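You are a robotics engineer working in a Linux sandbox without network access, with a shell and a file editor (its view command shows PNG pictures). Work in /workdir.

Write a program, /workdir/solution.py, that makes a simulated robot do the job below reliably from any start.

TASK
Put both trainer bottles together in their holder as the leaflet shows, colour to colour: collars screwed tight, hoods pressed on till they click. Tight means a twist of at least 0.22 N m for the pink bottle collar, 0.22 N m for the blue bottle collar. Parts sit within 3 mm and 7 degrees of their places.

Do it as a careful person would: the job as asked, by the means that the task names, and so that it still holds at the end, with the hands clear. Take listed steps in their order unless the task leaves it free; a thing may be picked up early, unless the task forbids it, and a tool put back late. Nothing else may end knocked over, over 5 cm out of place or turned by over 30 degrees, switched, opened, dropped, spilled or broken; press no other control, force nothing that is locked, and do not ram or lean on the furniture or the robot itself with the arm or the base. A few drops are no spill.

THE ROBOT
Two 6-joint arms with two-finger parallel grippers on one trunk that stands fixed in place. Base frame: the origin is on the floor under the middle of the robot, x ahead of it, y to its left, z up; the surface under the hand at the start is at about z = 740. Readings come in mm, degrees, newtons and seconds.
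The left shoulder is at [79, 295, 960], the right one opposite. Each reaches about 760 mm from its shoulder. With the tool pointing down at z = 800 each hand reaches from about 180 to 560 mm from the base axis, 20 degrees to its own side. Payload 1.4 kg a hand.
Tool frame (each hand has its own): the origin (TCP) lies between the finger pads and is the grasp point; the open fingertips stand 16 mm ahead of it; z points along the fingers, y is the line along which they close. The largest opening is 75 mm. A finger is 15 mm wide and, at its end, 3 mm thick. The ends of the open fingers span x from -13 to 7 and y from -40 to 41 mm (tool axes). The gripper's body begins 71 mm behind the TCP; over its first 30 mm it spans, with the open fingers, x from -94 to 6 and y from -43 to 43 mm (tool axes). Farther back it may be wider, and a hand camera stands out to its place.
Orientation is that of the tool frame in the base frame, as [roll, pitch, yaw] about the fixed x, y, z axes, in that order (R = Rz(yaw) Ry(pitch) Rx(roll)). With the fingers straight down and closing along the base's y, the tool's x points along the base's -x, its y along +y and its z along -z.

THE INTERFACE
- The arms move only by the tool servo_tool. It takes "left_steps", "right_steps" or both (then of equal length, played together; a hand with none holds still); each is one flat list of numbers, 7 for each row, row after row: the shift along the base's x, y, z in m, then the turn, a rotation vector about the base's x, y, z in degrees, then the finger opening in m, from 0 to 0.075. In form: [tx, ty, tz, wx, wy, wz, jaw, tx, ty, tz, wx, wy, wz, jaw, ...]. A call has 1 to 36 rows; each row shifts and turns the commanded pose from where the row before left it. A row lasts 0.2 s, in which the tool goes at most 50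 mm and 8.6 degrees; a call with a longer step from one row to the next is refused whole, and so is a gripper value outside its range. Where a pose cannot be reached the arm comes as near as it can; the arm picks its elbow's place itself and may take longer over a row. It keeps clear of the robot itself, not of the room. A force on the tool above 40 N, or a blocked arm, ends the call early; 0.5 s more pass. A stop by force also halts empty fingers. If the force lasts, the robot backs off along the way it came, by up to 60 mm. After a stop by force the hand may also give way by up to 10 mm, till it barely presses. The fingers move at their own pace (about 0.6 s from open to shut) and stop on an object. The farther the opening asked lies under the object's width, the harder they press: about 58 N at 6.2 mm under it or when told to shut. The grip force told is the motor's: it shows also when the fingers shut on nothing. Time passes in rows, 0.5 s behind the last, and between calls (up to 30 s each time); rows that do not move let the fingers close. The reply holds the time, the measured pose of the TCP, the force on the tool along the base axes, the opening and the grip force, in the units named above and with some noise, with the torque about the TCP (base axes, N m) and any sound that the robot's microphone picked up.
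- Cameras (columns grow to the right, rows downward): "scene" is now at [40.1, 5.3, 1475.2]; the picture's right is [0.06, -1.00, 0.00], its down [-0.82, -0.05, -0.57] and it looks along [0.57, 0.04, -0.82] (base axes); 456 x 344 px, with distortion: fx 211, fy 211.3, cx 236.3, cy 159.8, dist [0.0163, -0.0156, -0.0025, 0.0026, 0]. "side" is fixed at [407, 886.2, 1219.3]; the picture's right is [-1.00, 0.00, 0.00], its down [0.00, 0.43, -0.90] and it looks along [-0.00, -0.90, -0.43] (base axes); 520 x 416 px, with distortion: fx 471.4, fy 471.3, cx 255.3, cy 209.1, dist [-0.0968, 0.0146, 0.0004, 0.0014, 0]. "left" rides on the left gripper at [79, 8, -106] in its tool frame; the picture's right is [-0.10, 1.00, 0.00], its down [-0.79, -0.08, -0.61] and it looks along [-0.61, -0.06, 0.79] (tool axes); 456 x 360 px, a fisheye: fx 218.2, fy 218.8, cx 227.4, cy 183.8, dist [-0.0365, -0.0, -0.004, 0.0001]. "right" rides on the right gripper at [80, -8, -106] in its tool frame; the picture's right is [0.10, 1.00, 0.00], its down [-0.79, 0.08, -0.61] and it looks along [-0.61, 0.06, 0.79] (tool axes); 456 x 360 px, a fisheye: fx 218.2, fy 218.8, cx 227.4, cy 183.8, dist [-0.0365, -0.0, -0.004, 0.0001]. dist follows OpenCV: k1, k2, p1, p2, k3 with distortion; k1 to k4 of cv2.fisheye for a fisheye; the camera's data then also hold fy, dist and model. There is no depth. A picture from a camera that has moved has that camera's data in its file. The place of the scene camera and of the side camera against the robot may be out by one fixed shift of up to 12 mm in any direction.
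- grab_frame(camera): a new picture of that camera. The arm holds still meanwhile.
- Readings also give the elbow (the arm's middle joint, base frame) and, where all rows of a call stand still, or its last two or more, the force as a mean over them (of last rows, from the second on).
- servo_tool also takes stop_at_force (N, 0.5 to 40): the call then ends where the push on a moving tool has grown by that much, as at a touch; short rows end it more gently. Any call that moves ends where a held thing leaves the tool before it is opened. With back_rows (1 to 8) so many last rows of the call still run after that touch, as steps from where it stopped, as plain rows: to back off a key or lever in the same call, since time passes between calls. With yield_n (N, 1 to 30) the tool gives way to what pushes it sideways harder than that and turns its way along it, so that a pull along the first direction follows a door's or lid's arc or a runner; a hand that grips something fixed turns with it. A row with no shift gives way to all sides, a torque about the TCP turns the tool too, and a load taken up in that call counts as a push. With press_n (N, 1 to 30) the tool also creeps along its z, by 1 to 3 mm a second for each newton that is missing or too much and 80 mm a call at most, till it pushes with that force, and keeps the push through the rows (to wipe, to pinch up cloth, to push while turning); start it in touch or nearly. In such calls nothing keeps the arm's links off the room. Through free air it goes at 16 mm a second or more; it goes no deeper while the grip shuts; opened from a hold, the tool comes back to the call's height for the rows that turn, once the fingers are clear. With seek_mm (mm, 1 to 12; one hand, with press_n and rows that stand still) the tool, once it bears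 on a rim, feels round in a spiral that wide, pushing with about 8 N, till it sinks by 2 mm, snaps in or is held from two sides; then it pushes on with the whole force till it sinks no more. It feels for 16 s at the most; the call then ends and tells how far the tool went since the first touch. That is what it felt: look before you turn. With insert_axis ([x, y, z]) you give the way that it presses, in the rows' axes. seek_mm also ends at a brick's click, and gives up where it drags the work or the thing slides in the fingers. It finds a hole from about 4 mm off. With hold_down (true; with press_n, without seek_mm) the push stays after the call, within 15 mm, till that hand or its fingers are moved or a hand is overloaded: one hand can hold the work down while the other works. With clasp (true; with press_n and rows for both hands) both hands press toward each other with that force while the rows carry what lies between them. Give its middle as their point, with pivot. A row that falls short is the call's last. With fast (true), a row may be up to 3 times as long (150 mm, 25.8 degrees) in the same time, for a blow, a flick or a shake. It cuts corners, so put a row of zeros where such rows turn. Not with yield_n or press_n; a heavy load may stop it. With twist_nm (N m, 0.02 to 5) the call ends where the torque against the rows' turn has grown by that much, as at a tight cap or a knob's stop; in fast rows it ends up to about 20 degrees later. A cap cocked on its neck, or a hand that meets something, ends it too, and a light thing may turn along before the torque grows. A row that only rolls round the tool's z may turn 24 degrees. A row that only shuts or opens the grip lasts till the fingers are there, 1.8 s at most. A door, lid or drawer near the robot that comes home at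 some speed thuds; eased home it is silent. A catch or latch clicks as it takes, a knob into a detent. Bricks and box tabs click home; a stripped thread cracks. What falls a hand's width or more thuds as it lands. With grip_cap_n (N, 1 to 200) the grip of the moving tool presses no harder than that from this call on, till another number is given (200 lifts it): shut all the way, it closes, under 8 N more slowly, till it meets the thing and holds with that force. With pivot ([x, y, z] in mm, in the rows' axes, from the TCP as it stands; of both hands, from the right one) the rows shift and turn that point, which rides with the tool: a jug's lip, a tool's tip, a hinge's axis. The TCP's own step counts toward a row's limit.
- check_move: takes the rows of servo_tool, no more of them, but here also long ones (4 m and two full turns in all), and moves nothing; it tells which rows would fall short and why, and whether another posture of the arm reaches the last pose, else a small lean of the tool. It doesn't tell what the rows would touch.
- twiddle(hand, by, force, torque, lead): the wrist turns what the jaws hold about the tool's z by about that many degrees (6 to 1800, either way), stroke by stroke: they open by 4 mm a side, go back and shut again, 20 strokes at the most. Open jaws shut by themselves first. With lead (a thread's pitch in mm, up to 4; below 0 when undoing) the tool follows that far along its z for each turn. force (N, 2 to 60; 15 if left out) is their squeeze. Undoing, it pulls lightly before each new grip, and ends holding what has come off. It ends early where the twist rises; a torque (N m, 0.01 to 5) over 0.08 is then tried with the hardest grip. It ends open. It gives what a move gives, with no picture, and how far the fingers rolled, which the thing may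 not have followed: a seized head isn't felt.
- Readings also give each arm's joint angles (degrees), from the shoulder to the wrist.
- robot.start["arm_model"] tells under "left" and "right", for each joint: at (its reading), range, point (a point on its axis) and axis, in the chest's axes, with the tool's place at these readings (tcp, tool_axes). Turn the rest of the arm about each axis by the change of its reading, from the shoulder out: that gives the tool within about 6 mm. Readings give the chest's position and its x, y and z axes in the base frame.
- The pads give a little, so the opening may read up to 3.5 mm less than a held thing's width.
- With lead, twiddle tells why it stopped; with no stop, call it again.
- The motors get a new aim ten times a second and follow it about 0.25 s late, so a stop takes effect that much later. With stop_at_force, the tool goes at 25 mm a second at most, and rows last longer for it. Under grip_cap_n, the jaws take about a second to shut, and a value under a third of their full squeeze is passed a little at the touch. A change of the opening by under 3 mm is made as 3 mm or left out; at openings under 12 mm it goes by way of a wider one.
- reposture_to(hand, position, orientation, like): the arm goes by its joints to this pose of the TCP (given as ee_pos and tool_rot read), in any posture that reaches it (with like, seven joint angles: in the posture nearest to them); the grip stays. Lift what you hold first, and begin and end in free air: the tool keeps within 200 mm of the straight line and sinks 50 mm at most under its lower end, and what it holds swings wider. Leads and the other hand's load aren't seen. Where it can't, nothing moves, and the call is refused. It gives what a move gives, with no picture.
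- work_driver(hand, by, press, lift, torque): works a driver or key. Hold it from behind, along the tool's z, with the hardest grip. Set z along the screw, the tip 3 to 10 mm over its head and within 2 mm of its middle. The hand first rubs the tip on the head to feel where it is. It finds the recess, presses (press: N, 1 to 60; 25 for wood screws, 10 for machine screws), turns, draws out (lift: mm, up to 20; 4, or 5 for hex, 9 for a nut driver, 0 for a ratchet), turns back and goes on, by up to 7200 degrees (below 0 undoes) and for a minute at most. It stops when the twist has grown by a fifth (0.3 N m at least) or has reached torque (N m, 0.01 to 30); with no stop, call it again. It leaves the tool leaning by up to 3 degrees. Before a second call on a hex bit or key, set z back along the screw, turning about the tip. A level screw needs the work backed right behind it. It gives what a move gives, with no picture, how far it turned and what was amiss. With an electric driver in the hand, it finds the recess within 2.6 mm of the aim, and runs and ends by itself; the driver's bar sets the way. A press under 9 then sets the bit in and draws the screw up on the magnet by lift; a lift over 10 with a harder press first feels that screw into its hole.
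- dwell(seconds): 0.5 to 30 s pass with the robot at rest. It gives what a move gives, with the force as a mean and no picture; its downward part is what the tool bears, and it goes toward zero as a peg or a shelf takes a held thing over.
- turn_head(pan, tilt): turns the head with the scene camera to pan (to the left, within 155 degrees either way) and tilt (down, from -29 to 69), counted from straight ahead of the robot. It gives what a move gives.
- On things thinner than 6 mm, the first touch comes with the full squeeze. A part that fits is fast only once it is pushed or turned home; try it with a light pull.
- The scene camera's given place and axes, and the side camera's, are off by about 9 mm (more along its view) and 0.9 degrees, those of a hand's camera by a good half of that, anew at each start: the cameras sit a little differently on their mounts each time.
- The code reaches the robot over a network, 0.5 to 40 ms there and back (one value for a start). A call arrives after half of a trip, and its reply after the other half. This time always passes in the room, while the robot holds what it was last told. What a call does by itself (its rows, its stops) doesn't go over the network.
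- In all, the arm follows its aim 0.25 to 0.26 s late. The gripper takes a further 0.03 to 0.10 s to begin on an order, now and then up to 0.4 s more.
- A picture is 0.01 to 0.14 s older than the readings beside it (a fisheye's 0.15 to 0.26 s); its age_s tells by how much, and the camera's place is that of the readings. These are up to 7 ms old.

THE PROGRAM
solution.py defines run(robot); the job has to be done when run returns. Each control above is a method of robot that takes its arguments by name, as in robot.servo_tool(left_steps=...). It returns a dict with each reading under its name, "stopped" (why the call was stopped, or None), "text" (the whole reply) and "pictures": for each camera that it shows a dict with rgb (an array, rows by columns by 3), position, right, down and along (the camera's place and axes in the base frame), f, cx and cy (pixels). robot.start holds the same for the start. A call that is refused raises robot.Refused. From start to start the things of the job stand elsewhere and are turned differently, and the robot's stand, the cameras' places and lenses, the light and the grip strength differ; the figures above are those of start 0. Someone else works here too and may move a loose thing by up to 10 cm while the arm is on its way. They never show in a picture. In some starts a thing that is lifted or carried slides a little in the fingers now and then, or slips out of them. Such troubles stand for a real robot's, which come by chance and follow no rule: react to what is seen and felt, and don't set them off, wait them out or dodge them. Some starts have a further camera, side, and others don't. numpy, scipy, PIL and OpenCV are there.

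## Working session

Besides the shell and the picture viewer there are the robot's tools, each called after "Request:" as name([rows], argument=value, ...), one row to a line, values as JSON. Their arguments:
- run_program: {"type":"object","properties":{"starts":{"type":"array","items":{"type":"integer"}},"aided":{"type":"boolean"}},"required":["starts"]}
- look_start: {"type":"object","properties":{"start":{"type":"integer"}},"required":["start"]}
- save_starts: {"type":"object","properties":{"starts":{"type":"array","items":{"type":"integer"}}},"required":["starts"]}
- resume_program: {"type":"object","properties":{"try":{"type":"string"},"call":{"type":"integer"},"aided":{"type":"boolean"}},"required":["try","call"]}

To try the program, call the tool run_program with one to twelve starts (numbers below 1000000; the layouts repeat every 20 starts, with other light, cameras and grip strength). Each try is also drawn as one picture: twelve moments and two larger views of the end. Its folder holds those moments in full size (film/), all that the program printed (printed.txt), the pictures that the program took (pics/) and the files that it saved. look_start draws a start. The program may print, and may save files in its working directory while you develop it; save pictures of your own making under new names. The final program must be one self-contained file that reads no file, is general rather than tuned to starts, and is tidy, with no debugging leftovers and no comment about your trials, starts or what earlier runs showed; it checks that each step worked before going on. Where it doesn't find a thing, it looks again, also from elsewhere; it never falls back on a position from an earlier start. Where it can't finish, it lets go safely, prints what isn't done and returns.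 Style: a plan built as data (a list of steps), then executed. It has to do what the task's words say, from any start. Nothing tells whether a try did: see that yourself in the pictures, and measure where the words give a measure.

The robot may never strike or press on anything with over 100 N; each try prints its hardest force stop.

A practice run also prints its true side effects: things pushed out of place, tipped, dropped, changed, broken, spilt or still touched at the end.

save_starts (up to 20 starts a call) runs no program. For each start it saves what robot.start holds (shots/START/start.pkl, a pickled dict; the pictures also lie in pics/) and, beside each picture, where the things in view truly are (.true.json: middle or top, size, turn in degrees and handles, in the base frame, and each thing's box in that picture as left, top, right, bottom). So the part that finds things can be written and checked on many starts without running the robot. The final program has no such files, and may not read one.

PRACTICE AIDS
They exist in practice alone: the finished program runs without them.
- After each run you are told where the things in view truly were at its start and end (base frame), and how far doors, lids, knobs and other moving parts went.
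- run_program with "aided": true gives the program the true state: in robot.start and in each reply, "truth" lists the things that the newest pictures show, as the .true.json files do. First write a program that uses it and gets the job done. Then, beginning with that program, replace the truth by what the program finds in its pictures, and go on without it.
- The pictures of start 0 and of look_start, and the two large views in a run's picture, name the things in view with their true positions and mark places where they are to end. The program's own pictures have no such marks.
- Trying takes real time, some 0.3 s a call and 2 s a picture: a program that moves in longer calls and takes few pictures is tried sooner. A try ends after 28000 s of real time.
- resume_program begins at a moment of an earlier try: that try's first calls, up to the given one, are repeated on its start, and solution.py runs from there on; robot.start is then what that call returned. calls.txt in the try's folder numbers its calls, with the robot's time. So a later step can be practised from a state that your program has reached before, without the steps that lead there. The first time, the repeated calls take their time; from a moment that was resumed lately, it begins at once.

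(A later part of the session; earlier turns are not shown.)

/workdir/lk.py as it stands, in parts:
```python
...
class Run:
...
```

```bash
cd /workdir; f=runs/008_start44/out.txt; awk '/===== pink collar/,/===== blue collar/' $f | grep -v "^  look" | cut -c1-215 | head -75
```

```text
===== pink collar ('left', 0, np.float64(-40.0), np.float64(-50.0))
   fingers n349 z 766.4 lag [ 2.3 -2.  -1.9] [-0.4 -0.3  0.1] F [-0.5, 0.7, 2.5] T [-0.03, -0.01, -0.02] w 51.0 g 18.1
#### state hover_pink_collar call 372 t=323.3
   before n372 z 891.7 lag [ 1.  -1.7 -0.5] [-0.3 -0.1 -0.1] F [1.7, 0.1, -0.8] T [-0.01, -0.02, -0.02] w 50.9 g 17.7
   STOP 373 stopped in row 4 (left hand): the force on the tool changed by as much as was asked; the commanded pose now lies on the row's line, as far along as the tool got
   lowered [-1.5  0.4 17.8] n373 z 884.4 lag [0. 0. 0.] [0. 0. 0.] F [-1.3, 0.5, -0.2] T [0.0, 0.02, 0.03] w 50.9 g 18.4
#### state hover_pink_collar call 381 t=327.2
   before n381 z 892.1 lag [-1.4  0.3 -0.3] [ 0.  -0.1 -0.1] F [-0.4, 0.9, -1.6] T [-0.02, 0.02, -0.04] w 50.9 g 18.1
   STOP 382 stopped in row 7 (left hand): the force on the tool changed by as much as was asked; the commanded pose now lies on the row's line, as far along as the tool got
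   lowered [-0.2  0.8  7.2] n382 z 873.9 lag [0. 0. 0.] [0. 0. 0.] F [0.7, 0.3, 0.3] T [-0.03, -0.01, -0.02] w 50.9 g 17.8
#### state down_pink_collar call 384 t=329.4
     T  we [235.   40.7 754. ] y2 t0 bo [235.  41. 804.] y-94 t0 ri [236.  42. 812.] y-178 t0 st [236.  41. 824.] y-164 t0 te [236.  41. 881.] y-147 t0 co [235.  41. 864.] y-93 t0
stroke 60.0 -90.0 0
   turn 40 off [-0.4 -0.3  6.6] n385 z 873.3 lag [ 0.4  0.4 -2.3] [-0.2  0.2 -0.6] F [1.3, -2.1, 7.0] T [-0.1, 0.1, 0.01] w 50.9 g 18.0
     T  we [235.   40.7 754. ] y2 t0 bo [235.  41. 804.] y-96 t0 ri [235.  41. 812.] y179 t0 st [235.  41. 824.] y-167 t0 te [235.  40. 881.] y-149 t0 co [235.  41. 863.] y-132 t0
   fingers n387 z 873.9 lag [ 0.1 -0.2 -2.9] [-0.1  0.2 -0.6] F [-0.2, 0.3, 0.1] T [-0.02, 0.03, 0.03] w 65.9 g 0.0
     T  we [235.   40.7 754. ] y2 t0 bo [236.  41. 804.] y-96 t0 ri [236.  41. 812.] y179 t0 st [236.  41. 824.] y-167 t0 te [236.  41. 881.] y-149 t0 co [236.  41. 863.] y-132 t0
   fingers n392 z 874.8 lag [-0.6 -0.  -0.3] [ 0.  -0.2  0. ] F [1.7, -0.3, 0.2] T [0.02, -0.01, 0.03] w 51.1 g 31.6
   turn 53 off [-0.2 -0.6  6.1] n393 z 873.9 lag [ 0.1  0.6 -2.1] [-0.1 -0.1 -0.5] F [2.4, -1.7, 5.5] T [-0.03, -0.08, 0.04] w 51.1 g 31.5
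   turn 113 off [-0.5  0.1  5.2] n394 z 873.0 lag [ 0.4 -0.2 -1.7] [ 0.2 -0.3 -0.5] F [-0.8, 1.9, 6.4] T [-0.06, 0.02, 0.03] w 51.1 g 30.6
   turn 150 off [-0.2 -0.3  4.9] n395 z 872.8 lag [ 0.   0.3 -1.8] [-0.  -0.3 -0.6] F [1.5, -3.4, 8.2] T [-0.14, 0.06, 0.06] w 51.1 g 31.3
     T  we [235.   40.7 754. ] y2 t0 bo [235.  40. 804.] y-105 t0 ri [236.  40. 812.] y171 t0 st [235.  40. 824.] y-176 t0 te [235.  40. 881.] y-158 t0 co [235.  40. 862.] y78 t0
   fingers n397 z 873.5 lag [-0.2 -0.1 -2.6] [-0.  -0.4 -0.6] F [1.3, 0.0, 0.5] T [0.01, 0.0, -0.02] w 66.1 g 0.1
     T  we [235.   40.7 754. ] y2 t0 bo [236.  40. 804.] y-105 t0 ri [236.  41. 812.] y171 t0 st [236.  40. 824.] y-176 t0 te [236.  40. 881.] y-158 t0 co [236.  40. 862.] y78 t0
   fingers n402 z 873.1 lag [ 0.3 -0.2  0.7] [ 0.  -0.3 -0.1] F [-0.2, 0.8, 0.7] T [-0.04, 0.0, 0.0] w 50.9 g 30.7
   turn 53 off [-0.6 -0.1  4.9] n403 z 872.2 lag [ 0.5  0.  -2. ] [ 0.2 -0.4 -0.4] F [-1.6, 2.6, 3.3] T [-0.02, -0.06, 0.07] w 50.9 g 31.0
   turn 113 off [-1.2 -0.3  4.3] n404 z 871.6 lag [ 1.   0.3 -1.9] [-0.1 -0.4 -0.5] F [-0.8, 2.4, 6.9] T [-0.09, -0.05, 0.06] w 50.9 g 30.8
   turn 150 off [-1.   0.1  4.1] n405 z 871.4 lag [ 0.9 -0.  -2.1] [-0.3 -0.2 -0.5] F [1.4, -1.8, 7.8] T [-0.15, 0.12, 0.1] w 50.9 g 31.1
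     T  we [235.   40.7 754. ] y2 t0 bo [236.  40. 804.] y-110 t1 ri [236.  41. 812.] y165 t1 st [235.  40. 824.] y179 t1 te [235.  40. 881.] y-163 t1 co [235.  40. 861.] y-72 t1
   fingers n407 z 871.9 lag [ 1.  -0.  -2.8] [-0.3 -0.3 -0.5] F [0.6, -0.4, 0.4] T [-0.03, -0.01, 0.02] w 65.9 g 0.0
     T  we [235.   40.7 754. ] y2 t0 bo [236.  41. 804.] y-110 t0 ri [236.  41. 812.] y165 t0 st [236.  41. 824.] y179 t0 te [236.  41. 881.] y-164 t0 co [236.  41. 861.] y-72 t0
   fingers n412 z 872.7 lag [ 0.4 -0.2  0.6] [ 0.1 -0.1  0.1] F [0.4, 0.6, -0.5] T [-0.05, -0.02, -0.02] w 50.5 g 30.9
   turn 55 off [-1.3 -0.3  3.6] n413 z 871.5 lag [ 1.2  0.3 -1.8] [ 0.  -0.2 -0.3] F [-1.4, 1.8, 6.4] T [0.04, -0.05, 0.02] w 50.5 g 30.6
   turn 118 off [-0.9  0.8  3.3] n414 z 871.2 lag [ 0.8 -0.8 -2. ] [-0.1 -0.3 -0.5] F [0.2, 0.1, 5.9] T [-0.06, 0.04, 0.05] w 50.5 g 30.4
   turn 150 off [-0.4  0.7  3.1] n415 z 871.0 lag [ 0.3 -0.7 -2. ] [-0.2 -0.2 -0.5] F [0.1, 2.6, 5.5] T [-0.1, 0.09, 0.05] w 50.5 g 30.0
     T  we [235.   40.7 754. ] y2 t0 bo [236.  40. 804.] y-114 t0 ri [235.  40. 812.] y161 t0 st [235.  40. 824.] y175 t0 te [235.  40. 881.] y-168 t0 co [235.  40. 860.] y139 t0
   fingers n417 z 871.2 lag [ 0.2 -0.6 -2.8] [-0.2 -0.3 -0.6] F [0.2, -0.1, 0.7] T [0.0, 0.05, 0.02] w 66.5 g 0.0
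     T  we [235.   40.7 754. ] y2 t0 bo [236.  40. 804.] y-114 t0 ri [236.  40. 812.] y161 t0 st [235.  41. 824.] y175 t0 te [236.  40. 881.] y-168 t0 co [236.  40. 860.] y139 t0
   fingers n422 z 870.7 lag [-0.1 -0.   1. ] [ 0.  -0.2 -0. ] F [-0.5, -0.3, 0.9] T [0.01, 0.0, 0.01] w 50.2 g 30.4
   turn 53 off [-1.1 -0.2  1.9] n423 z 869.4 lag [ 1.   0.3 -1.7] [-0.2 -0.3 -0.6] F [-1.9, 1.9, 6.4] T [0.06, -0.12, 0.05] w 50.2 g 29.8
   turn 113 off [-0.7  0.4  1.1] n424 z 868.6 lag [ 0.6 -0.4 -1.4] [-0.1 -0.3 -0.5] F [-0.2, 1.5, 5.8] T [-0.07, 0.01, 0.0] w 50.2 g 30.4
   turn 150 off [-0.5  0.7  1.1] n425 z 868.7 lag [ 0.5 -0.7 -1.8] [-0.1 -0.  -0.5] F [-0.4, 1.2, 6.1] T [-0.09, 0.08, 0.04] w 50.2 g 29.7
     T  we [235.   40.7 754. ] y2 t0 bo [235.  40. 804.] y-122 t1 ri [235.  40. 812.] y154 t1 st [235.  41. 824.] y167 t1 te [235.  40. 881.] y-175 t1 co [235.  40. 859.] y-10 t1
   fingers n427 z 869.0 lag [ 0.3 -1.1 -2.5] [-0.1 -0.  -0.6] F [0.7, -0.2, 0.2] T [0.03, 0.04, -0.02] w 66.2 g 0.1
     T  we [235.   40.7 754. ] y2 t0 bo [236.  41. 804.] y-122 t0 ri [236.  41. 812.] y154 t0 st [236.  41. 824.] y166 t0 te [236.  40. 881.] y-177 t0 co [236.  41. 859.] y-10 t0
   fingers n432 z 868.2 lag [ 0.8 -1.5  1.4] [-0.1 -0.   0. ] F [-0.1, -0.8, 0.6] T [0.02, 0.0, 0.01] w 50.8 g 30.6
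   turn 53 off [-0.8  0.1  0.6] n433 z 867.0 lag [ 0.6 -0.1 -1.7] [ 0.  -0.4 -0.7] F [-0.1, 1.7, 4.3] T [0.08, -0.12, 0.04] w 50.8 g 30.2
   turn 113 off [-0.5  0.2 -0.2] n434 z 866.2 lag [ 0.4 -0.1 -1.4] [-0.2 -0.2 -0.5] F [-0.8, 2.6, 3.1] T [0.01, -0.05, 0.05] w 50.8 g 30.3
   turn 150 off [-0.4  0.8 -0.6] n435 z 865.8 lag [ 0.5 -0.7 -1.4] [-0.5  0.4 -0.8] F [0.2, -1.8, 5.9] T [-0.1, -0.03, 0.07] w 50.8 g 30.0
     T  we [235.   40.7 754. ] y2 t0 bo [236.  41. 804.] y-150 t0 ri [236.  42. 812.] y126 t0 st [236.  42. 824.] y136 t0 te [235.  41. 881.] y154 t0 co [236.  41. 858.] y-160 t0
   fingers n437 z 864.4 lag [ 0.5 -0.8 -0.7] [-0.2  0.1 -0.1] F [0.9, -0.9, 0.9] T [0.03, -0.03, 0.05] w 65.8 g 0.1
     T  we [235.   40.7 754. ] y2 t0 bo [236.  41. 804.] y-150 t0 ri [236.  42. 812.] y126 t0 st [235.  42. 824.] y136 t0 te [235.  42. 881.] y153 t0 co [236.  41. 858.] y-160 t0
   fingers n442 z 867.6 lag [ 0.4 -0.9  1. ] [-0.  -0.2 -0.2] F [-0.4, 0.2, -0.7] T [0.04, 0.0, 0.02] w 51.0 g 30.4
   turn 53 off [-1.9 -0.1 -0.9] n443 z 865.9 lag [ 1.9  0.1 -1.2] [ 0.1 -0.2 -0.7] F [-1.0, 2.0, 5.7] T [0.15, -0.06, 0.03] w 51.0 g 30.6
   turn 113 off [-0.9  0.6 -1. ] n444 z 865.8 lag [ 0.9 -0.5 -1.6] [-0.4 -0.  -0.5] F [1.8, 0.2, 6.6] T [-0.11, -0.04, 0.02] w 51.0 g 30.6
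   turn 150 off [-0.7  0.9 -1. ] n445 z 865.8 lag [ 0.8 -0.8 -1.9] [-0.2  0.4 -0.8] F [1.3, -1.3, 9.7] T [-0.1, 0.04, 0.07] w 51.0 g 30.6
     T  we [235.   40.7 754. ] y2 t0 bo [236.  41. 803.] y120 t0 ri [236.  41. 812.] y35 t0 st [236.  41. 823.] y46 t0 te [236.  41. 880.] y63 t0 co [235.  41. 857.] y51 t0
   fingers n447 z 866.3 lag [ 0.6 -1.3 -2.3] [-0.3  0.4 -0.9] F [-0.5, -1.3, 0.9] T [0.0, 0.04, -0.01] w 66.0 g 0.2
     T  we [235.   40.7 754. ] y2 t0 bo [236.  41. 804.] y120 t0 ri [236.  41. 812.] y35 t0 st [236.  41. 824.] y46 t0 te [236.  41. 881.] y63 t0 co [236.  41. 858.] y51 t0
      pink well [227.1  41.7 741.2] lean 0.3 yaw -4 true [235.   40.7 754. ] [740.0, 768.0] 2.0 0
      pink bottle [227.1  41.7 749. ] lean 0.2 yaw 4 true [236.  41. 804.] [748.0, 860.0] 120.0 0
      pink ring [226.9  42.1 837.9] lean 0.2 yaw 0 true [236.  41. 812.] [781.0, 844.0] 35.0 0
      pink straw [226.6  42.  775. ] lean 0.6 yaw -89 true [236.  41. 824.] [775.0, 872.0] 46.0 0
      pink teat [226.7  41.8 862.6] lean 2.3 yaw -75 true [236.  41. 881.] [861.0, 901.0] 63.0 0
      pink collar [226.6  41.6 846. ] lean 0.3 yaw 133 true [236.  41. 858.] [845.0, 870.0] 51.0 0
#### state done_pink_collar call 451 t=430.5
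===== blue collar ('right', 10, np.float64(60.0), np.float64(40.0))
```

```bash
cd /workdir && for s in 47 42 56 50 53; do echo "--- $s"; grep -B4 Traceback runs/008_start$s/out.txt | cut -c1-200; tail -2 runs/008_start$s/out.txt; done
```

```text
--- 47
  look 49 l pte8 pco6 pho6 bwe5 
  look 50 r pwe10 pbo8 bwe9 bbo6 bri10 bte10 bco9 
  look 52 r pwe9 pbo8 bwe9 bbo4 bri10 bte10 bco9 
  look 54 r pwe9 pbo9 bwe9 bbo3 bri10 bte10 bco10 
Traceback (most recent call last):
<run_path>.Stuck: the blue bottle is not where it was

--- 42
  look 257 l pwe9 pbo10 pri9 pst4 pte10 pco10 pho7 bwe10 bbo9 bri9 
   STOP 260 stopped in row 3 (left hand): the held thing left the tool; the commanded pose is now the measured one
   fingers n260 z 785.6 lag [0. 0. 0.] [0. 0. 0.] F [-0.2, -0.7, 1.5] T [-0.02, -0.03, 0.01] w 6.9 g 38.0
  look 262 l pwe10 pbo10 pri9 pst5 pte1 pco9 pho9 bwe10 bbo9 bri9 bst9  | held teat 0.10 in [22.4  0.  35.1] lean 1.3 off [-64.3 319.  -64.3] true [-66. 317.] z[790.0, 830.0] t0
Traceback (most recent call last):
<run_path>.Stuck: the pink teat is not where it was

--- 56
      pink teat [421.3  57.2 861.5] lean 1.9 yaw -29 true [420.  61. 881.] [861.0, 901.0] -75.0 0
      pink collar [420.6  56.7 844.4] lean 1.1 yaw -130 true [420.  61. 857.] [845.0, 870.0] 154.0 0
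#### state done_pink_collar call 461 t=441.7
===== blue collar ('left', 30, np.float64(-50.0), np.float64(-20.0))
Traceback (most recent call last):
<run_path>.Stuck: the left arm did not get through: None

--- 50
  look 143 l pst10 pte10 pco10 pho9 
   fingers n145 z 849.5 lag [2.  1.3 1.5] [ 0.1 -0.2  0.6] F [-0.6, -1.0, 0.1] T [-0.01, 0.01, -0.01] w 38.9 g 14.3
   STOP 146 stopped in row 3 (left hand): the held thing left the tool; the commanded pose is now the measured one
  look 147 l pst0 pte9 pco10 pho9  | held straw 0.03 in [ 33.1   0.  100.6] lean 0.4 off [-30.8 324.6  -5.1] true [-25. 318.] z[744.0, 842.0] t0
Traceback (most recent call last):
<run_path>.Stuck: the pink straw is not where it was

--- 53
      pink well [419.9  92.7 740.2] lean 0.2 yaw -20 true [413.8  96.6 754. ] [740.0, 768.0] 169.0 0
      pink bottle [419.   93.1 748.8] lean 0.5 yaw -27 true [414.  97. 804.] [748.0, 860.0] -12.0 0
#### state done_pink_bottle call 55 t=50.5
===== blue bottle ('right', 20, np.float64(30.0), np.float64(60.0))
Traceback (most recent call last):
<run_path>.Stuck: the right arm did not get through: None
```

```bash
cd /workdir && f=runs/008_start44/out.txt; awk '/===== pink hood/,0' $f | grep -v "^  look\|^      " | sed 's/ we \[[^]]*\] y[-0-9]* t.//; s/ st \[[^]]*\] y[-0-9]* t. te \[[^]]*\] y[-0-9]* t.//' | cut -c1-190; grep -h TEXT runs/008*/out.txt | head; python3 - <<'E'
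from lk import *
for s in (56,53):
    r=Run(f'runs/008_start{s}'); c=r.calls[max(r.calls)]; print([l for l in c[3]['text'].split('\n') if not any(k in l for k in ('_force','torque','chest','width','head'))])
r=Run('runs/008_start44')
for n,c in r.calls.items():
    if c[1]=='servo_tool':
        x=[l for l in c[3]['text'].split('\n') if not any(k in l for k in ('left_','right_','chest','time_s','head pan','joints allow'))]
        if x: print(n,[l[:150] for l in x],[k for k in c[3] if not k.startswith(('left','right'))])
E
```

```text
===== pink hood ('left', 0, np.float64(60.0), np.float64(-40.0))
   fingers n561 z 764.5 lag [ 0.7 -1.7  1.4] [ 0.3 -0.3 -0.1] F [0.5, -0.3, 0.7] T [-0.01, 0.01, -0.03] w 53.0 g 10.7
#### state hover_pink_hood call 584 t=606.5
   before n584 z 894.1 lag [-0.5 -1.2  2. ] [-0.4  0.3 -0.1] F [1.6, -1.6, -0.1] T [-0.01, -0.05, 0.0] w 52.9 g 10.2
   STOP 585 stopped in row 5 (left hand): the force on the tool changed by as much as was asked; the commanded pose now lies on the row's line, as far along as the tool got
   lowered [-1.6  2.6  2.5] n585 z 886.2 lag [0. 0. 0.] [0. 0. 0.] F [0.8, 0.7, 2.0] T [0.0, -0.01, -0.02] w 52.9 g 10.2
#### state down_pink_hood call 587 t=608.2
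     T  bo [235.  42. 804.] y120 t1 ri [234.  42. 813.] y35 t1 co [234.  43. 858.] y51 t1 ho [234.  43. 888.] y175 t1
   fingers n588 z 886.6 lag [-0.6  1.2 -0.3] [0.1 0.  0. ] F [-0.7, -0.7, 1.0] T [0.0, 0.0, 0.02] w 52.4 g 30.6
   press off [-1.1  2.   2.2] n589 z 885.9 lag [-0.5  0.7 -2.1] [0. 0. 0.] F [0.8, -0.6, 3.5] T [0.06, 0.01, -0.02] w 52.4 g 30.6
     T  bo [235.  42. 804.] y120 t0 ri [235.  42. 812.] y35 t0 co [235.  42. 858.] y51 t0 ho [234.  43. 888.] y175 t2
   press off [-1.4  3.3  1.4] n591 z 885.0 lag [-0.1 -0.7 -3.7] [-0.1 -0.2 -0.1] F [0.3, -2.4, 9.5] T [0.13, 0.01, 0.01] w 52.4 g 29.8
     T  bo [235.  42. 804.] y120 t1 ri [234.  42. 813.] y35 t1 co [234.  43. 858.] y51 t1 ho [234.  43. 887.] y175 t1
   press off [-1.4  3.1  0.4] n593 z 884.1 lag [ 0.  -0.6 -5.2] [ 0.  -0.1 -0.1] F [1.3, -3.2, 16.4] T [0.19, -0.05, 0.01] w 52.4 g 30.1
     T  bo [235.  42. 804.] y120 t1 ri [234.  43. 813.] y35 t1 co [234.  43. 858.] y51 t1 ho [234.  43. 887.] y175 t1
   press off [-1.3  3.1  0.1] n595 z 883.8 lag [ 0.1 -0.7 -7.3] [ 0.  -0.1 -0.1] F [2.4, -2.4, 21.5] T [0.2, -0.07, 0.0] w 52.4 g 30.5
     T  bo [235.  42. 804.] y120 t1 ri [234.  43. 813.] y35 t1 co [234.  43. 858.] y51 t1 ho [234.  43. 887.] y175 t1
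   press off [-1.3  3.1 -0.9] n597 z 882.7 lag [ 0.2 -0.8 -8.7] [ 0.1 -0.1 -0.1] F [2.1, -1.9, 22.6] T [0.15, -0.05, -0.02] w 52.6 g 30.0
     T  bo [235.  42. 804.] y120 t0 ri [234.  42. 812.] y35 t0 co [235.  42. 858.] y51 t0 ho [234.  42. 886.] y174 t1
   press off [-1.6  3.  -2.3] n599 z 881.4 lag [ 0.7 -0.7 -9.8] [-0.  -0.2 -0.1] F [1.5, -1.9, 26.1] T [0.16, -0.13, 0.0] w 52.6 g 30.7
     T  bo [235.  42. 804.] y120 t0 ri [234.  42. 812.] y35 t0 co [235.  42. 858.] y51 t0 ho [235.  42. 886.] y174 t0
   press off [-2.2  3.4 -4.2] n601 z 879.5 lag [  1.4  -1.1 -10.4] [-0.3 -0.4 -0.1] F [2.2, -2.9, 29.7] T [0.22, -0.13, -0.02] w 52.6 g 30.5
     T  bo [235.  42. 804.] y120 t0 ri [234.  42. 812.] y35 t0 co [235.  42. 858.] y51 t0 ho [235.  42. 886.] y174 t0
   fingers n604 z 885.2 lag [ -0.8   1.7 -14.6] [ 0.5  0.2 -0.1] F [-0.3, 0.5, 0.0] T [0.0, 0.01, 0.01] w 67.4 g 0.0
#### state done_pink_hood call 607 t=623.4
===== blue hood ('right', 10, np.float64(60.0), np.float64(50.0))
   STOP 614 stopped in row 5 (right hand): the force on the tool passed its limit at 42 N (the readings are from after the stop); the commanded pose is now the measured one
   fingers n618 z 767.3 lag [12.4 -0.6 -3.9] [-0.5 -3.2  0.6] F [0.5, 0.0, 28.4] T [0.25, 0.87, -0.01] w 52.6 g 10.7
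#### state hover_blue_hood call 632 t=650.1
   before n632 z 898.4 lag [0.9 1.7 0. ] [ 0.2 -0.5  0.3] F [3.0, 2.7, 0.0] T [-0.04, 0.03, 0.02] w 52.6 g 10.6
   lowered [-0.6  0.3  1.6] n633 z 889.1 lag [ 1.1  0.8 -1.6] [-0.  -0.4  0.1] F [2.1, 1.4, 0.6] T [-0.04, 0.1, -0.01] w 52.6 g 10.7
#### state down_blue_hood call 635 t=652.1
     T  bo [365.  45. 804.] y-7 t0 ri [365.  45. 812.] y52 t0 co [365.  45. 857.] y173 t0 ho [365.  45. 887.] y-101 t0
   fingers n636 z 889.1 lag [ 1.7  0.7 -1.3] [-0.  -0.4 -0. ] F [-0.1, 0.1, 1.6] T [-0.05, 0.01, 0.02] w 52.3 g 30.8
   press off [-0.9  0.3  0.8] n637 z 888.4 lag [ 1.8  0.7 -3.1] [-0.  -0.4 -0. ] F [1.8, 2.6, 4.6] T [-0.07, 0.04, -0.03] w 52.3 g 30.5
     T  bo [365.  45. 804.] y-7 t0 ri [365.  45. 812.] y52 t0 co [365.  45. 857.] y173 t0 ho [365.  45. 887.] y-101 t0
   press off [-0.3 -0.2  0.2] n639 z 887.7 lag [ 1.3  1.3 -5. ] [-0.  -0.4  0.1] F [1.6, 2.6, 8.1] T [-0.08, 0.04, -0.02] w 52.3 g 30.7
     T  bo [365.  45. 804.] y-7 t0 ri [365.  45. 812.] y52 t0 co [365.  45. 857.] y173 t0 ho [365.  45. 887.] y-101 t0
   press off [-0.3  0.3 -0.5] n641 z 887.1 lag [ 1.4  1.  -6.9] [-0.3 -0.2  0.1] F [0.8, 1.4, 13.2] T [-0.13, 0.0, 0.0] w 52.2 g 30.2
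     T  bo [365.  45. 804.] y-7 t0 ri [365.  45. 812.] y52 t0 co [365.  45. 857.] y173 t0 ho [365.  45. 887.] y-101 t1
   press off [-0.3  0.1 -1.2] n643 z 886.3 lag [ 1.4  1.2 -8.6] [-0.3 -0.1  0.1] F [1.1, 0.8, 13.0] T [-0.14, 0.01, -0.03] w 52.2 g 30.6
     T  bo [365.  45. 804.] y-7 t0 ri [365.  45. 812.] y52 t0 co [365.  45. 857.] y173 t0 ho [365.  45. 886.] y-101 t1
   press off [-0.3 -0.2 -2.4] n645 z 885.2 lag [ 1.6  1.5 -9.9] [-0.1  0.   0. ] F [-0.7, -0.8, 17.4] T [-0.27, -0.12, 0.02] w 52.1 g 30.2
     T  bo [365.  45. 804.] y-7 t0 ri [365.  45. 812.] y51 t0 co [365.  45. 857.] y173 t0 ho [366.  44. 886.] y-101 t1
   press off [-0.2 -0.3 -2.7] n647 z 884.8 lag [  1.5   1.7 -12. ] [-0.2  0.1  0. ] F [0.0, 1.0, 20.3] T [-0.32, -0.12, -0.03] w 52.1 g 29.6
     T  bo [365.  45. 804.] y-7 t0 ri [365.  45. 812.] y51 t0 co [365.  45. 857.] y173 t0 ho [366.  44. 886.] y-101 t1
   press off [ 0.4 -0.5 -3.2] n649 z 884.4 lag [  0.9   1.9 -14. ] [-0.2  0.2  0.1] F [0.5, 0.3, 22.9] T [-0.38, -0.13, -0.02] w 52.1 g 30.0
     T  bo [365.  45. 804.] y-7 t0 ri [365.  45. 812.] y52 t0 co [366.  45. 857.] y173 t0 ho [366.  44. 886.] y-101 t1
   fingers n652 z 887.6 lag [  0.8   1.6 -15.1] [-0.5  0.5  0. ] F [1.6, 1.1, 1.4] T [0.01, 0.02, -0.03] w 67.1 g 0.0
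#### state done_blue_hood call 655 t=667.1
['time_s: 447.5', 'left_ee_pos: [425.6, -107.3, 821.5]', 'left_tool_rot: [-178.2, 23.6, 130.4]', 'left_joint angles: [47.4, 57.7, 0.0, 55.7, 43.1, 87.4, -2.0]', 'left_elbow: [224.1, 121.1, 1101.0]', 'left hand out of reach, approached as far as the arm can: row 15 (row 15: the arm would meet the other arm; short by 11.0 mm and 4.0 degrees)', 'right_ee_pos: [263.6, -39.8, 935.9]', 'right_tool_rot: [174.9, 35.1, -147.4]', 'right_joint angles: [53.2, -8.0, 0.0, 126.4, 26.7, 96.8, 16.9]', 'right_elbow: [50.0, -313.0, 1220.9]', "left joints allow a turn about the tool's z of: [0.0, -120.0]", 'the left forearm leant on something, up to 5 N']
['time_s: 54.3', 'left_ee_pos: [412.6, 106.0, 888.0]', 'left_tool_rot: [178.5, 16.4, 148.9]', 'left_joint angles: [29.4, 25.5, 0.0, 93.8, 44.3, 91.1, -1.5]', 'left_elbow: [175.9, 233.9, 1198.1]', 'right_ee_pos: [479.4, 8.5, 1052.6]', 'right_tool_rot: [173.4, 59.2, -135.4]', 'right_joint angles: [31.3, 15.9, 0.0, 87.7, 18.8, 72.0, -7.1]', 'right_elbow: [138.9, -252.0, 1214.1]', 'right hand out of reach, approached as far as the arm can: row 10 (row 10: the arm would meet the other arm; short by 21.0 mm and 0.0 degrees)', "right joints allow a turn about the tool's z of: [0.0, -80.0]"]
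234 ["right hand out of reach, approached as far as the arm can: row 12 (row 12: the arm would meet the robot's body; short by 8.0 mm and 2.0 degrees)"] ['stopped', 'time_s', 'chest position', 'chest axes', 'head pan, tilt', 'truth', 'text']
263 ["stopped in row 3 (left hand): the force on the tool changed by as much as was asked; the commanded pose now lies on the row's line, as far along as th"] ['stopped', 'time_s', 'chest position', 'chest axes', 'head pan, tilt', 'stopped in row 3 (left hand)', 'truth', 'text']
317 ["stopped in row 2 (right hand): the force on the tool changed by as much as was asked; the commanded pose now lies on the row's line, as far along as t"] ['stopped', 'time_s', 'chest position', 'chest axes', 'head pan, tilt', 'stopped in row 2 (right hand)', 'truth', 'text']
373 ["stopped in row 4 (left hand): the force on the tool changed by as much as was asked; the commanded pose now lies on the row's line, as far along as th"] ['stopped', 'time_s', 'chest position', 'chest axes', 'head pan, tilt', 'stopped in row 4 (left hand)', 'truth', 'text']
382 ["stopped in row 7 (left hand): the force on the tool changed by as much as was asked; the commanded pose now lies on the row's line, as far along as th"] ['stopped', 'time_s', 'chest position', 'chest axes', 'head pan, tilt', 'stopped in row 7 (left hand)', 'truth', 'text']
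476 ["stopped in row 7 (right hand): the force on the tool changed by as much as was asked; the commanded pose now lies on the row's line, as far along as t"] ['stopped', 'time_s', 'chest position', 'chest axes', 'head pan, tilt', 'stopped in row 7 (right hand)', 'truth', 'text']
585 ["stopped in row 5 (left hand): the force on the tool changed by as much as was asked; the commanded pose now lies on the row's line, as far along as th"] ['stopped', 'time_s', 'chest position', 'chest axes', 'head pan, tilt', 'stopped in row 5 (left hand)', 'truth', 'text']
593 ['heard: snap'] ['stopped', 'time_s', 'chest position', 'chest axes', 'head pan, tilt', 'heard', 'truth', 'text']
614 ['stops so far: 1, the hardest at 42 N', 'stopped in row 5 (right hand): the force on the tool passed its limit at 42 N (the readings are from after the stop); the commanded pose is now the me'] ['stopped', 'time_s', 'chest position', 'chest axes', 'head pan, tilt', 'stops so far', 'stopped in row 5 (right hand)', 'truth', 'text']
616 ['stops so far: 1, the hardest at 42 N'] ['stopped', 'time_s', 'chest position', 'chest axes', 'head pan, tilt', 'stops so far', 'truth', 'text']
617 ['stops so far: 1, the hardest at 42 N'] ['stopped', 'time_s', 'chest position', 'chest axes', 'head pan, tilt', 'stops so far', 'truth', 'text']
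618 ['stops so far: 1, the hardest at 42 N'] ['stopped', 'time_s', 'chest position', 'chest axes', 'head pan, tilt', 'stops so far', 'truth', 'text']
619 ['stops so far: 1, the hardest at 42 N'] ['stopped', 'time_s', 'chest position', 'chest axes', 'head pan, tilt', 'stops so far', 'truth', 'text']
621 ['stops so far: 1, the hardest at 42 N'] ['stopped', 'time_s', 'chest position', 'chest axes', 'head pan, tilt', 'stops so far', 'truth', 'text']
624 ['stops so far: 1, the hardest at 42 N'] ['stopped', 'time_s', 'chest position', 'chest axes', 'head pan, tilt', 'stops so far', 'truth', 'text']
627 ['stops so far: 1, the hardest at 42 N'] ['stopped', 'time_s', 'chest position', 'chest axes', 'head pan, tilt', 'stops so far', 'truth', 'text']
630 ['stops so far: 1, the hardest at 42 N'] ['stopped', 'time_s', 'chest position', 'chest axes', 'head pan, tilt', 'stops so far', 'truth', 'text']
633 ['stops so far: 1, the hardest at 42 N'] ['stopped', 'time_s', 'chest position', 'chest axes', 'head pan, tilt', 'stops so far', 'truth', 'text']
636 ['stops so far: 1, the hardest at 42 N'] ['stopped', 'time_s', 'chest position', 'chest axes', 'head pan, tilt', 'stops so far', 'truth', 'text']
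637 ['stops so far: 1, the hardest at 42 N'] ['stopped', 'time_s', 'chest position', 'chest axes', 'head pan, tilt', 'stops so far', 'truth', 'text']
639 ['stops so far: 1, the hardest at 42 N'] ['stopped', 'time_s', 'chest position', 'chest axes', 'head pan, tilt', 'stops so far', 'truth', 'text']
641 ['stops so far: 1, the hardest at 42 N'] ['stopped', 'time_s', 'chest position', 'chest axes', 'head pan, tilt', 'stops so far', 'truth', 'text']
643 ['stops so far: 1, the hardest at 42 N'] ['stopped', 'time_s', 'chest position', 'chest axes', 'head pan, tilt', 'stops so far', 'truth', 'text']
645 ['heard: snap', 'stops so far: 1, the hardest at 42 N'] ['stopped', 'time_s', 'chest position', 'chest axes', 'head pan, tilt', 'heard', 'stops so far', 'truth', 'text']
647 ['stops so far: 1, the hardest at 42 N'] ['stopped', 'time_s', 'chest position', 'chest axes', 'head pan, tilt', 'stops so far', 'truth', 'text']
649 ['stops so far: 1, the hardest at 42 N'] ['stopped', 'time_s', 'chest position', 'chest axes', 'head pan, tilt', 'stops so far', 'truth', 'text']
651 ['stops so far: 1, the hardest at 42 N'] ['stopped', 'time_s', 'chest position', 'chest axes', 'head pan, tilt', 'stops so far', 'truth', 'text']
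652 ['stops so far: 1, the hardest at 42 N'] ['stopped', 'time_s', 'chest position', 'chest axes', 'head pan, tilt', 'stops so far', 'truth', 'text']
653 ['stops so far: 1, the hardest at 42 N'] ['stopped', 'time_s', 'chest position', 'chest axes', 'head pan, tilt', 'stops so far', 'truth', 'text']
```

```bash
cd /workdir && head -44 runs/008_start50/out.txt | tail -29 | cut -c1-170;  python3 lk.py 008_start47:54 008_start42:262 008_start50:33 008_start50:143
```

```text
===== pink bottle ('left', 20, np.float64(0.0), np.float64(-30.0))
  look 21 r pwe0 pbo9 pte9 pco8 bwe0 bbo9 
  look 22 l pwe0 pbo8 pri10 pst10 pte9 bwe0 bbo9 
  look 24 l pwe0 pbo8 pri10 pte9 bwe0 bbo9 
  look 26 l pwe0 pbo7 pri10 pte8 bwe0 bbo9 
   fingers n28 z 828.4 lag [ 0.3  0.4 -1.8] [-0.2 -0.  -0.1] F [-0.1, 0.5, 2.0] T [0.08, 0.09, -0.01] w 50.8 g 16.1
  look 30 l pwe0 pbo10 pri10 pst10 pte8 bwe0 bbo9  | held bottle 0.95 in [25.4  0.1 81.6] lean 0.5 off [ 54.7 151.6  59.2] true [119.7 117. ] z[809.0, 921.0] t0
  look 32 l pwe0 pbo10 bwe0 bte9 bco10 bho10  | held bottle 0.96 in [26.3  0.2 81.9] lean 0.6 off [ 0.7  0.3 38.2] true [ 65.7 -34. ] z[789.0, 901.0] t0
  look 33 r pwe0 pbo1 pte10 pco7 bwe0 bbo9  | held bottle 0.13 in [26.3  0.2 81.9] lean 0.6 off [ 0.7  0.3 38.2] true [ 65.7 -34. ] z[789.0, 901.0] t0
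  look 35 l pwe0 pbo10 bwe0 bte9 bco9 bho9  | held bottle 0.96 in [26.3  0.3 81.9] lean 0.1 off [-0.4 -0.1 32.8] true [ 63.7 -34. ] z[783.0, 895.0] t0
  look 36 r pwe0 pbo1 pte9 pco7 bwe0 bbo9  | held bottle 0.14 in [26.3  0.3 81.9] lean 0.1 off [-0.3 -0.1 32.8] true [ 63.7 -34. ] z[783.0, 895.0] t0
  look 38 l pwe0 pbo10 bwe0 bte10 bco10 bho10  | held bottle 0.95 in [26.4  0.2 81.9] lean 0.3 off [-0.5 -0.8 25. ] true [ 63.7 -35. ] z[774.0, 886.0] t0
  look 39 r pwe0 pbo1 pte10 pco6 bwe0 bbo9  | held bottle 0.14 in [26.4  0.2 81.9] lean 0.3 off [-0.4 -0.8 25. ] true [ 63.7 -35. ] z[774.0, 886.0] t0
  look 41 l pwe0 pbo10 bwe0 bte10 bco10 bho9  | held bottle 0.95 in [26.5  0.2 81.8] lean 0.2 off [-0.8  0.4 23.5] true [ 63.7 -34. ] z[773.0, 885.0] t0
  look 42 r pwe0 pbo9 pte10 pco7 bwe0 bbo9  | held bottle 0.90 in [26.6  0.2 81.7] lean 0.3 off [-1.2  1.2 24.3] true [ 64.7 -35. ] z[773.0, 886.0] t0
  look 44 l pwe0 pbo9 bwe0 bte9 bco10 bho9  | held bottle 0.92 in [26.6  0.2 81.7] lean 0.1 off [-0.2  0.5 23.9] true [ 64.7 -34. ] z[773.0, 885.0] t0
  look 45 r pwe0 pbo8 pte9 pco7 bwe0 bbo9  | held bottle 0.77 in [26.6  0.2 81.7] lean 0.1 off [-0.2  0.7 24.4] true [ 64.7 -34. ] z[773.0, 885.0] t0
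#### state hover_pink_bottle call 45 t=47.6
   before n45 z 858.5 lag [ 0.5 -0.  -0.3] [-0.2 -0.3  0. ] F [-2.3, 1.0, -0.5] T [-0.03, -0.04, 0.0] w 50.5 g 16.4
   lowered [-0.  -0.   2.5] n46 z 836.5 lag [ 0.2  0.4 -0.7] [-0.3 -0.1  0.1] F [2.1, -1.4, 0.1] T [-0.02, 0.03, -0.04] w 50.5 g 15.9
  look 47 l pwe1 pbo10 bwe0 bte9 bco10 bho9  | held bottle 0.98 in [26.6  0.2 81.7] lean 0.2 off [ 0.2 -0.1  2.4] true [ 64.7 -35. ] z[750.0, 862.0] t0
  look 48 r pwe0 pbo9 pte9 pco6 bwe0 bbo9  | held bottle 0.90 in [26.6  0.2 81.7] lean 0.1 off [0.1 0.1 2.6] true [ 63.7 -34. ] z[749.0, 862.0] t0
#### state down_pink_bottle call 48 t=49.8
     T  we [332.3 149.  754. ] y-92 t0 bo [396. 115. 806.] y-126 t0
   fingers n49 z 837.7 lag [-0.5  0.9 -1.8] [-0.1 -0.2  0.1] F [-1.0, 1.3, -0.6] T [-0.01, 0.02, 0.0] w 65.6 g 0.3
  look 51 l pwe1 pbo1 bwe0 bbo9 bte10 bco9 
  look 52 r pwe0 pbo0 pte9 pco6 bwe0 bbo9 
      pink well [381.9 116.5 740.2] lean 0.4 yaw 13 true [332.3 149.  754. ] [740.0, 768.0] -92.0 0
      pink bottle [382.  116.6 747.1] lean 0.1 yaw -30 true [403. 119. 796.] [740.0, 852.0] -125.0 0
```

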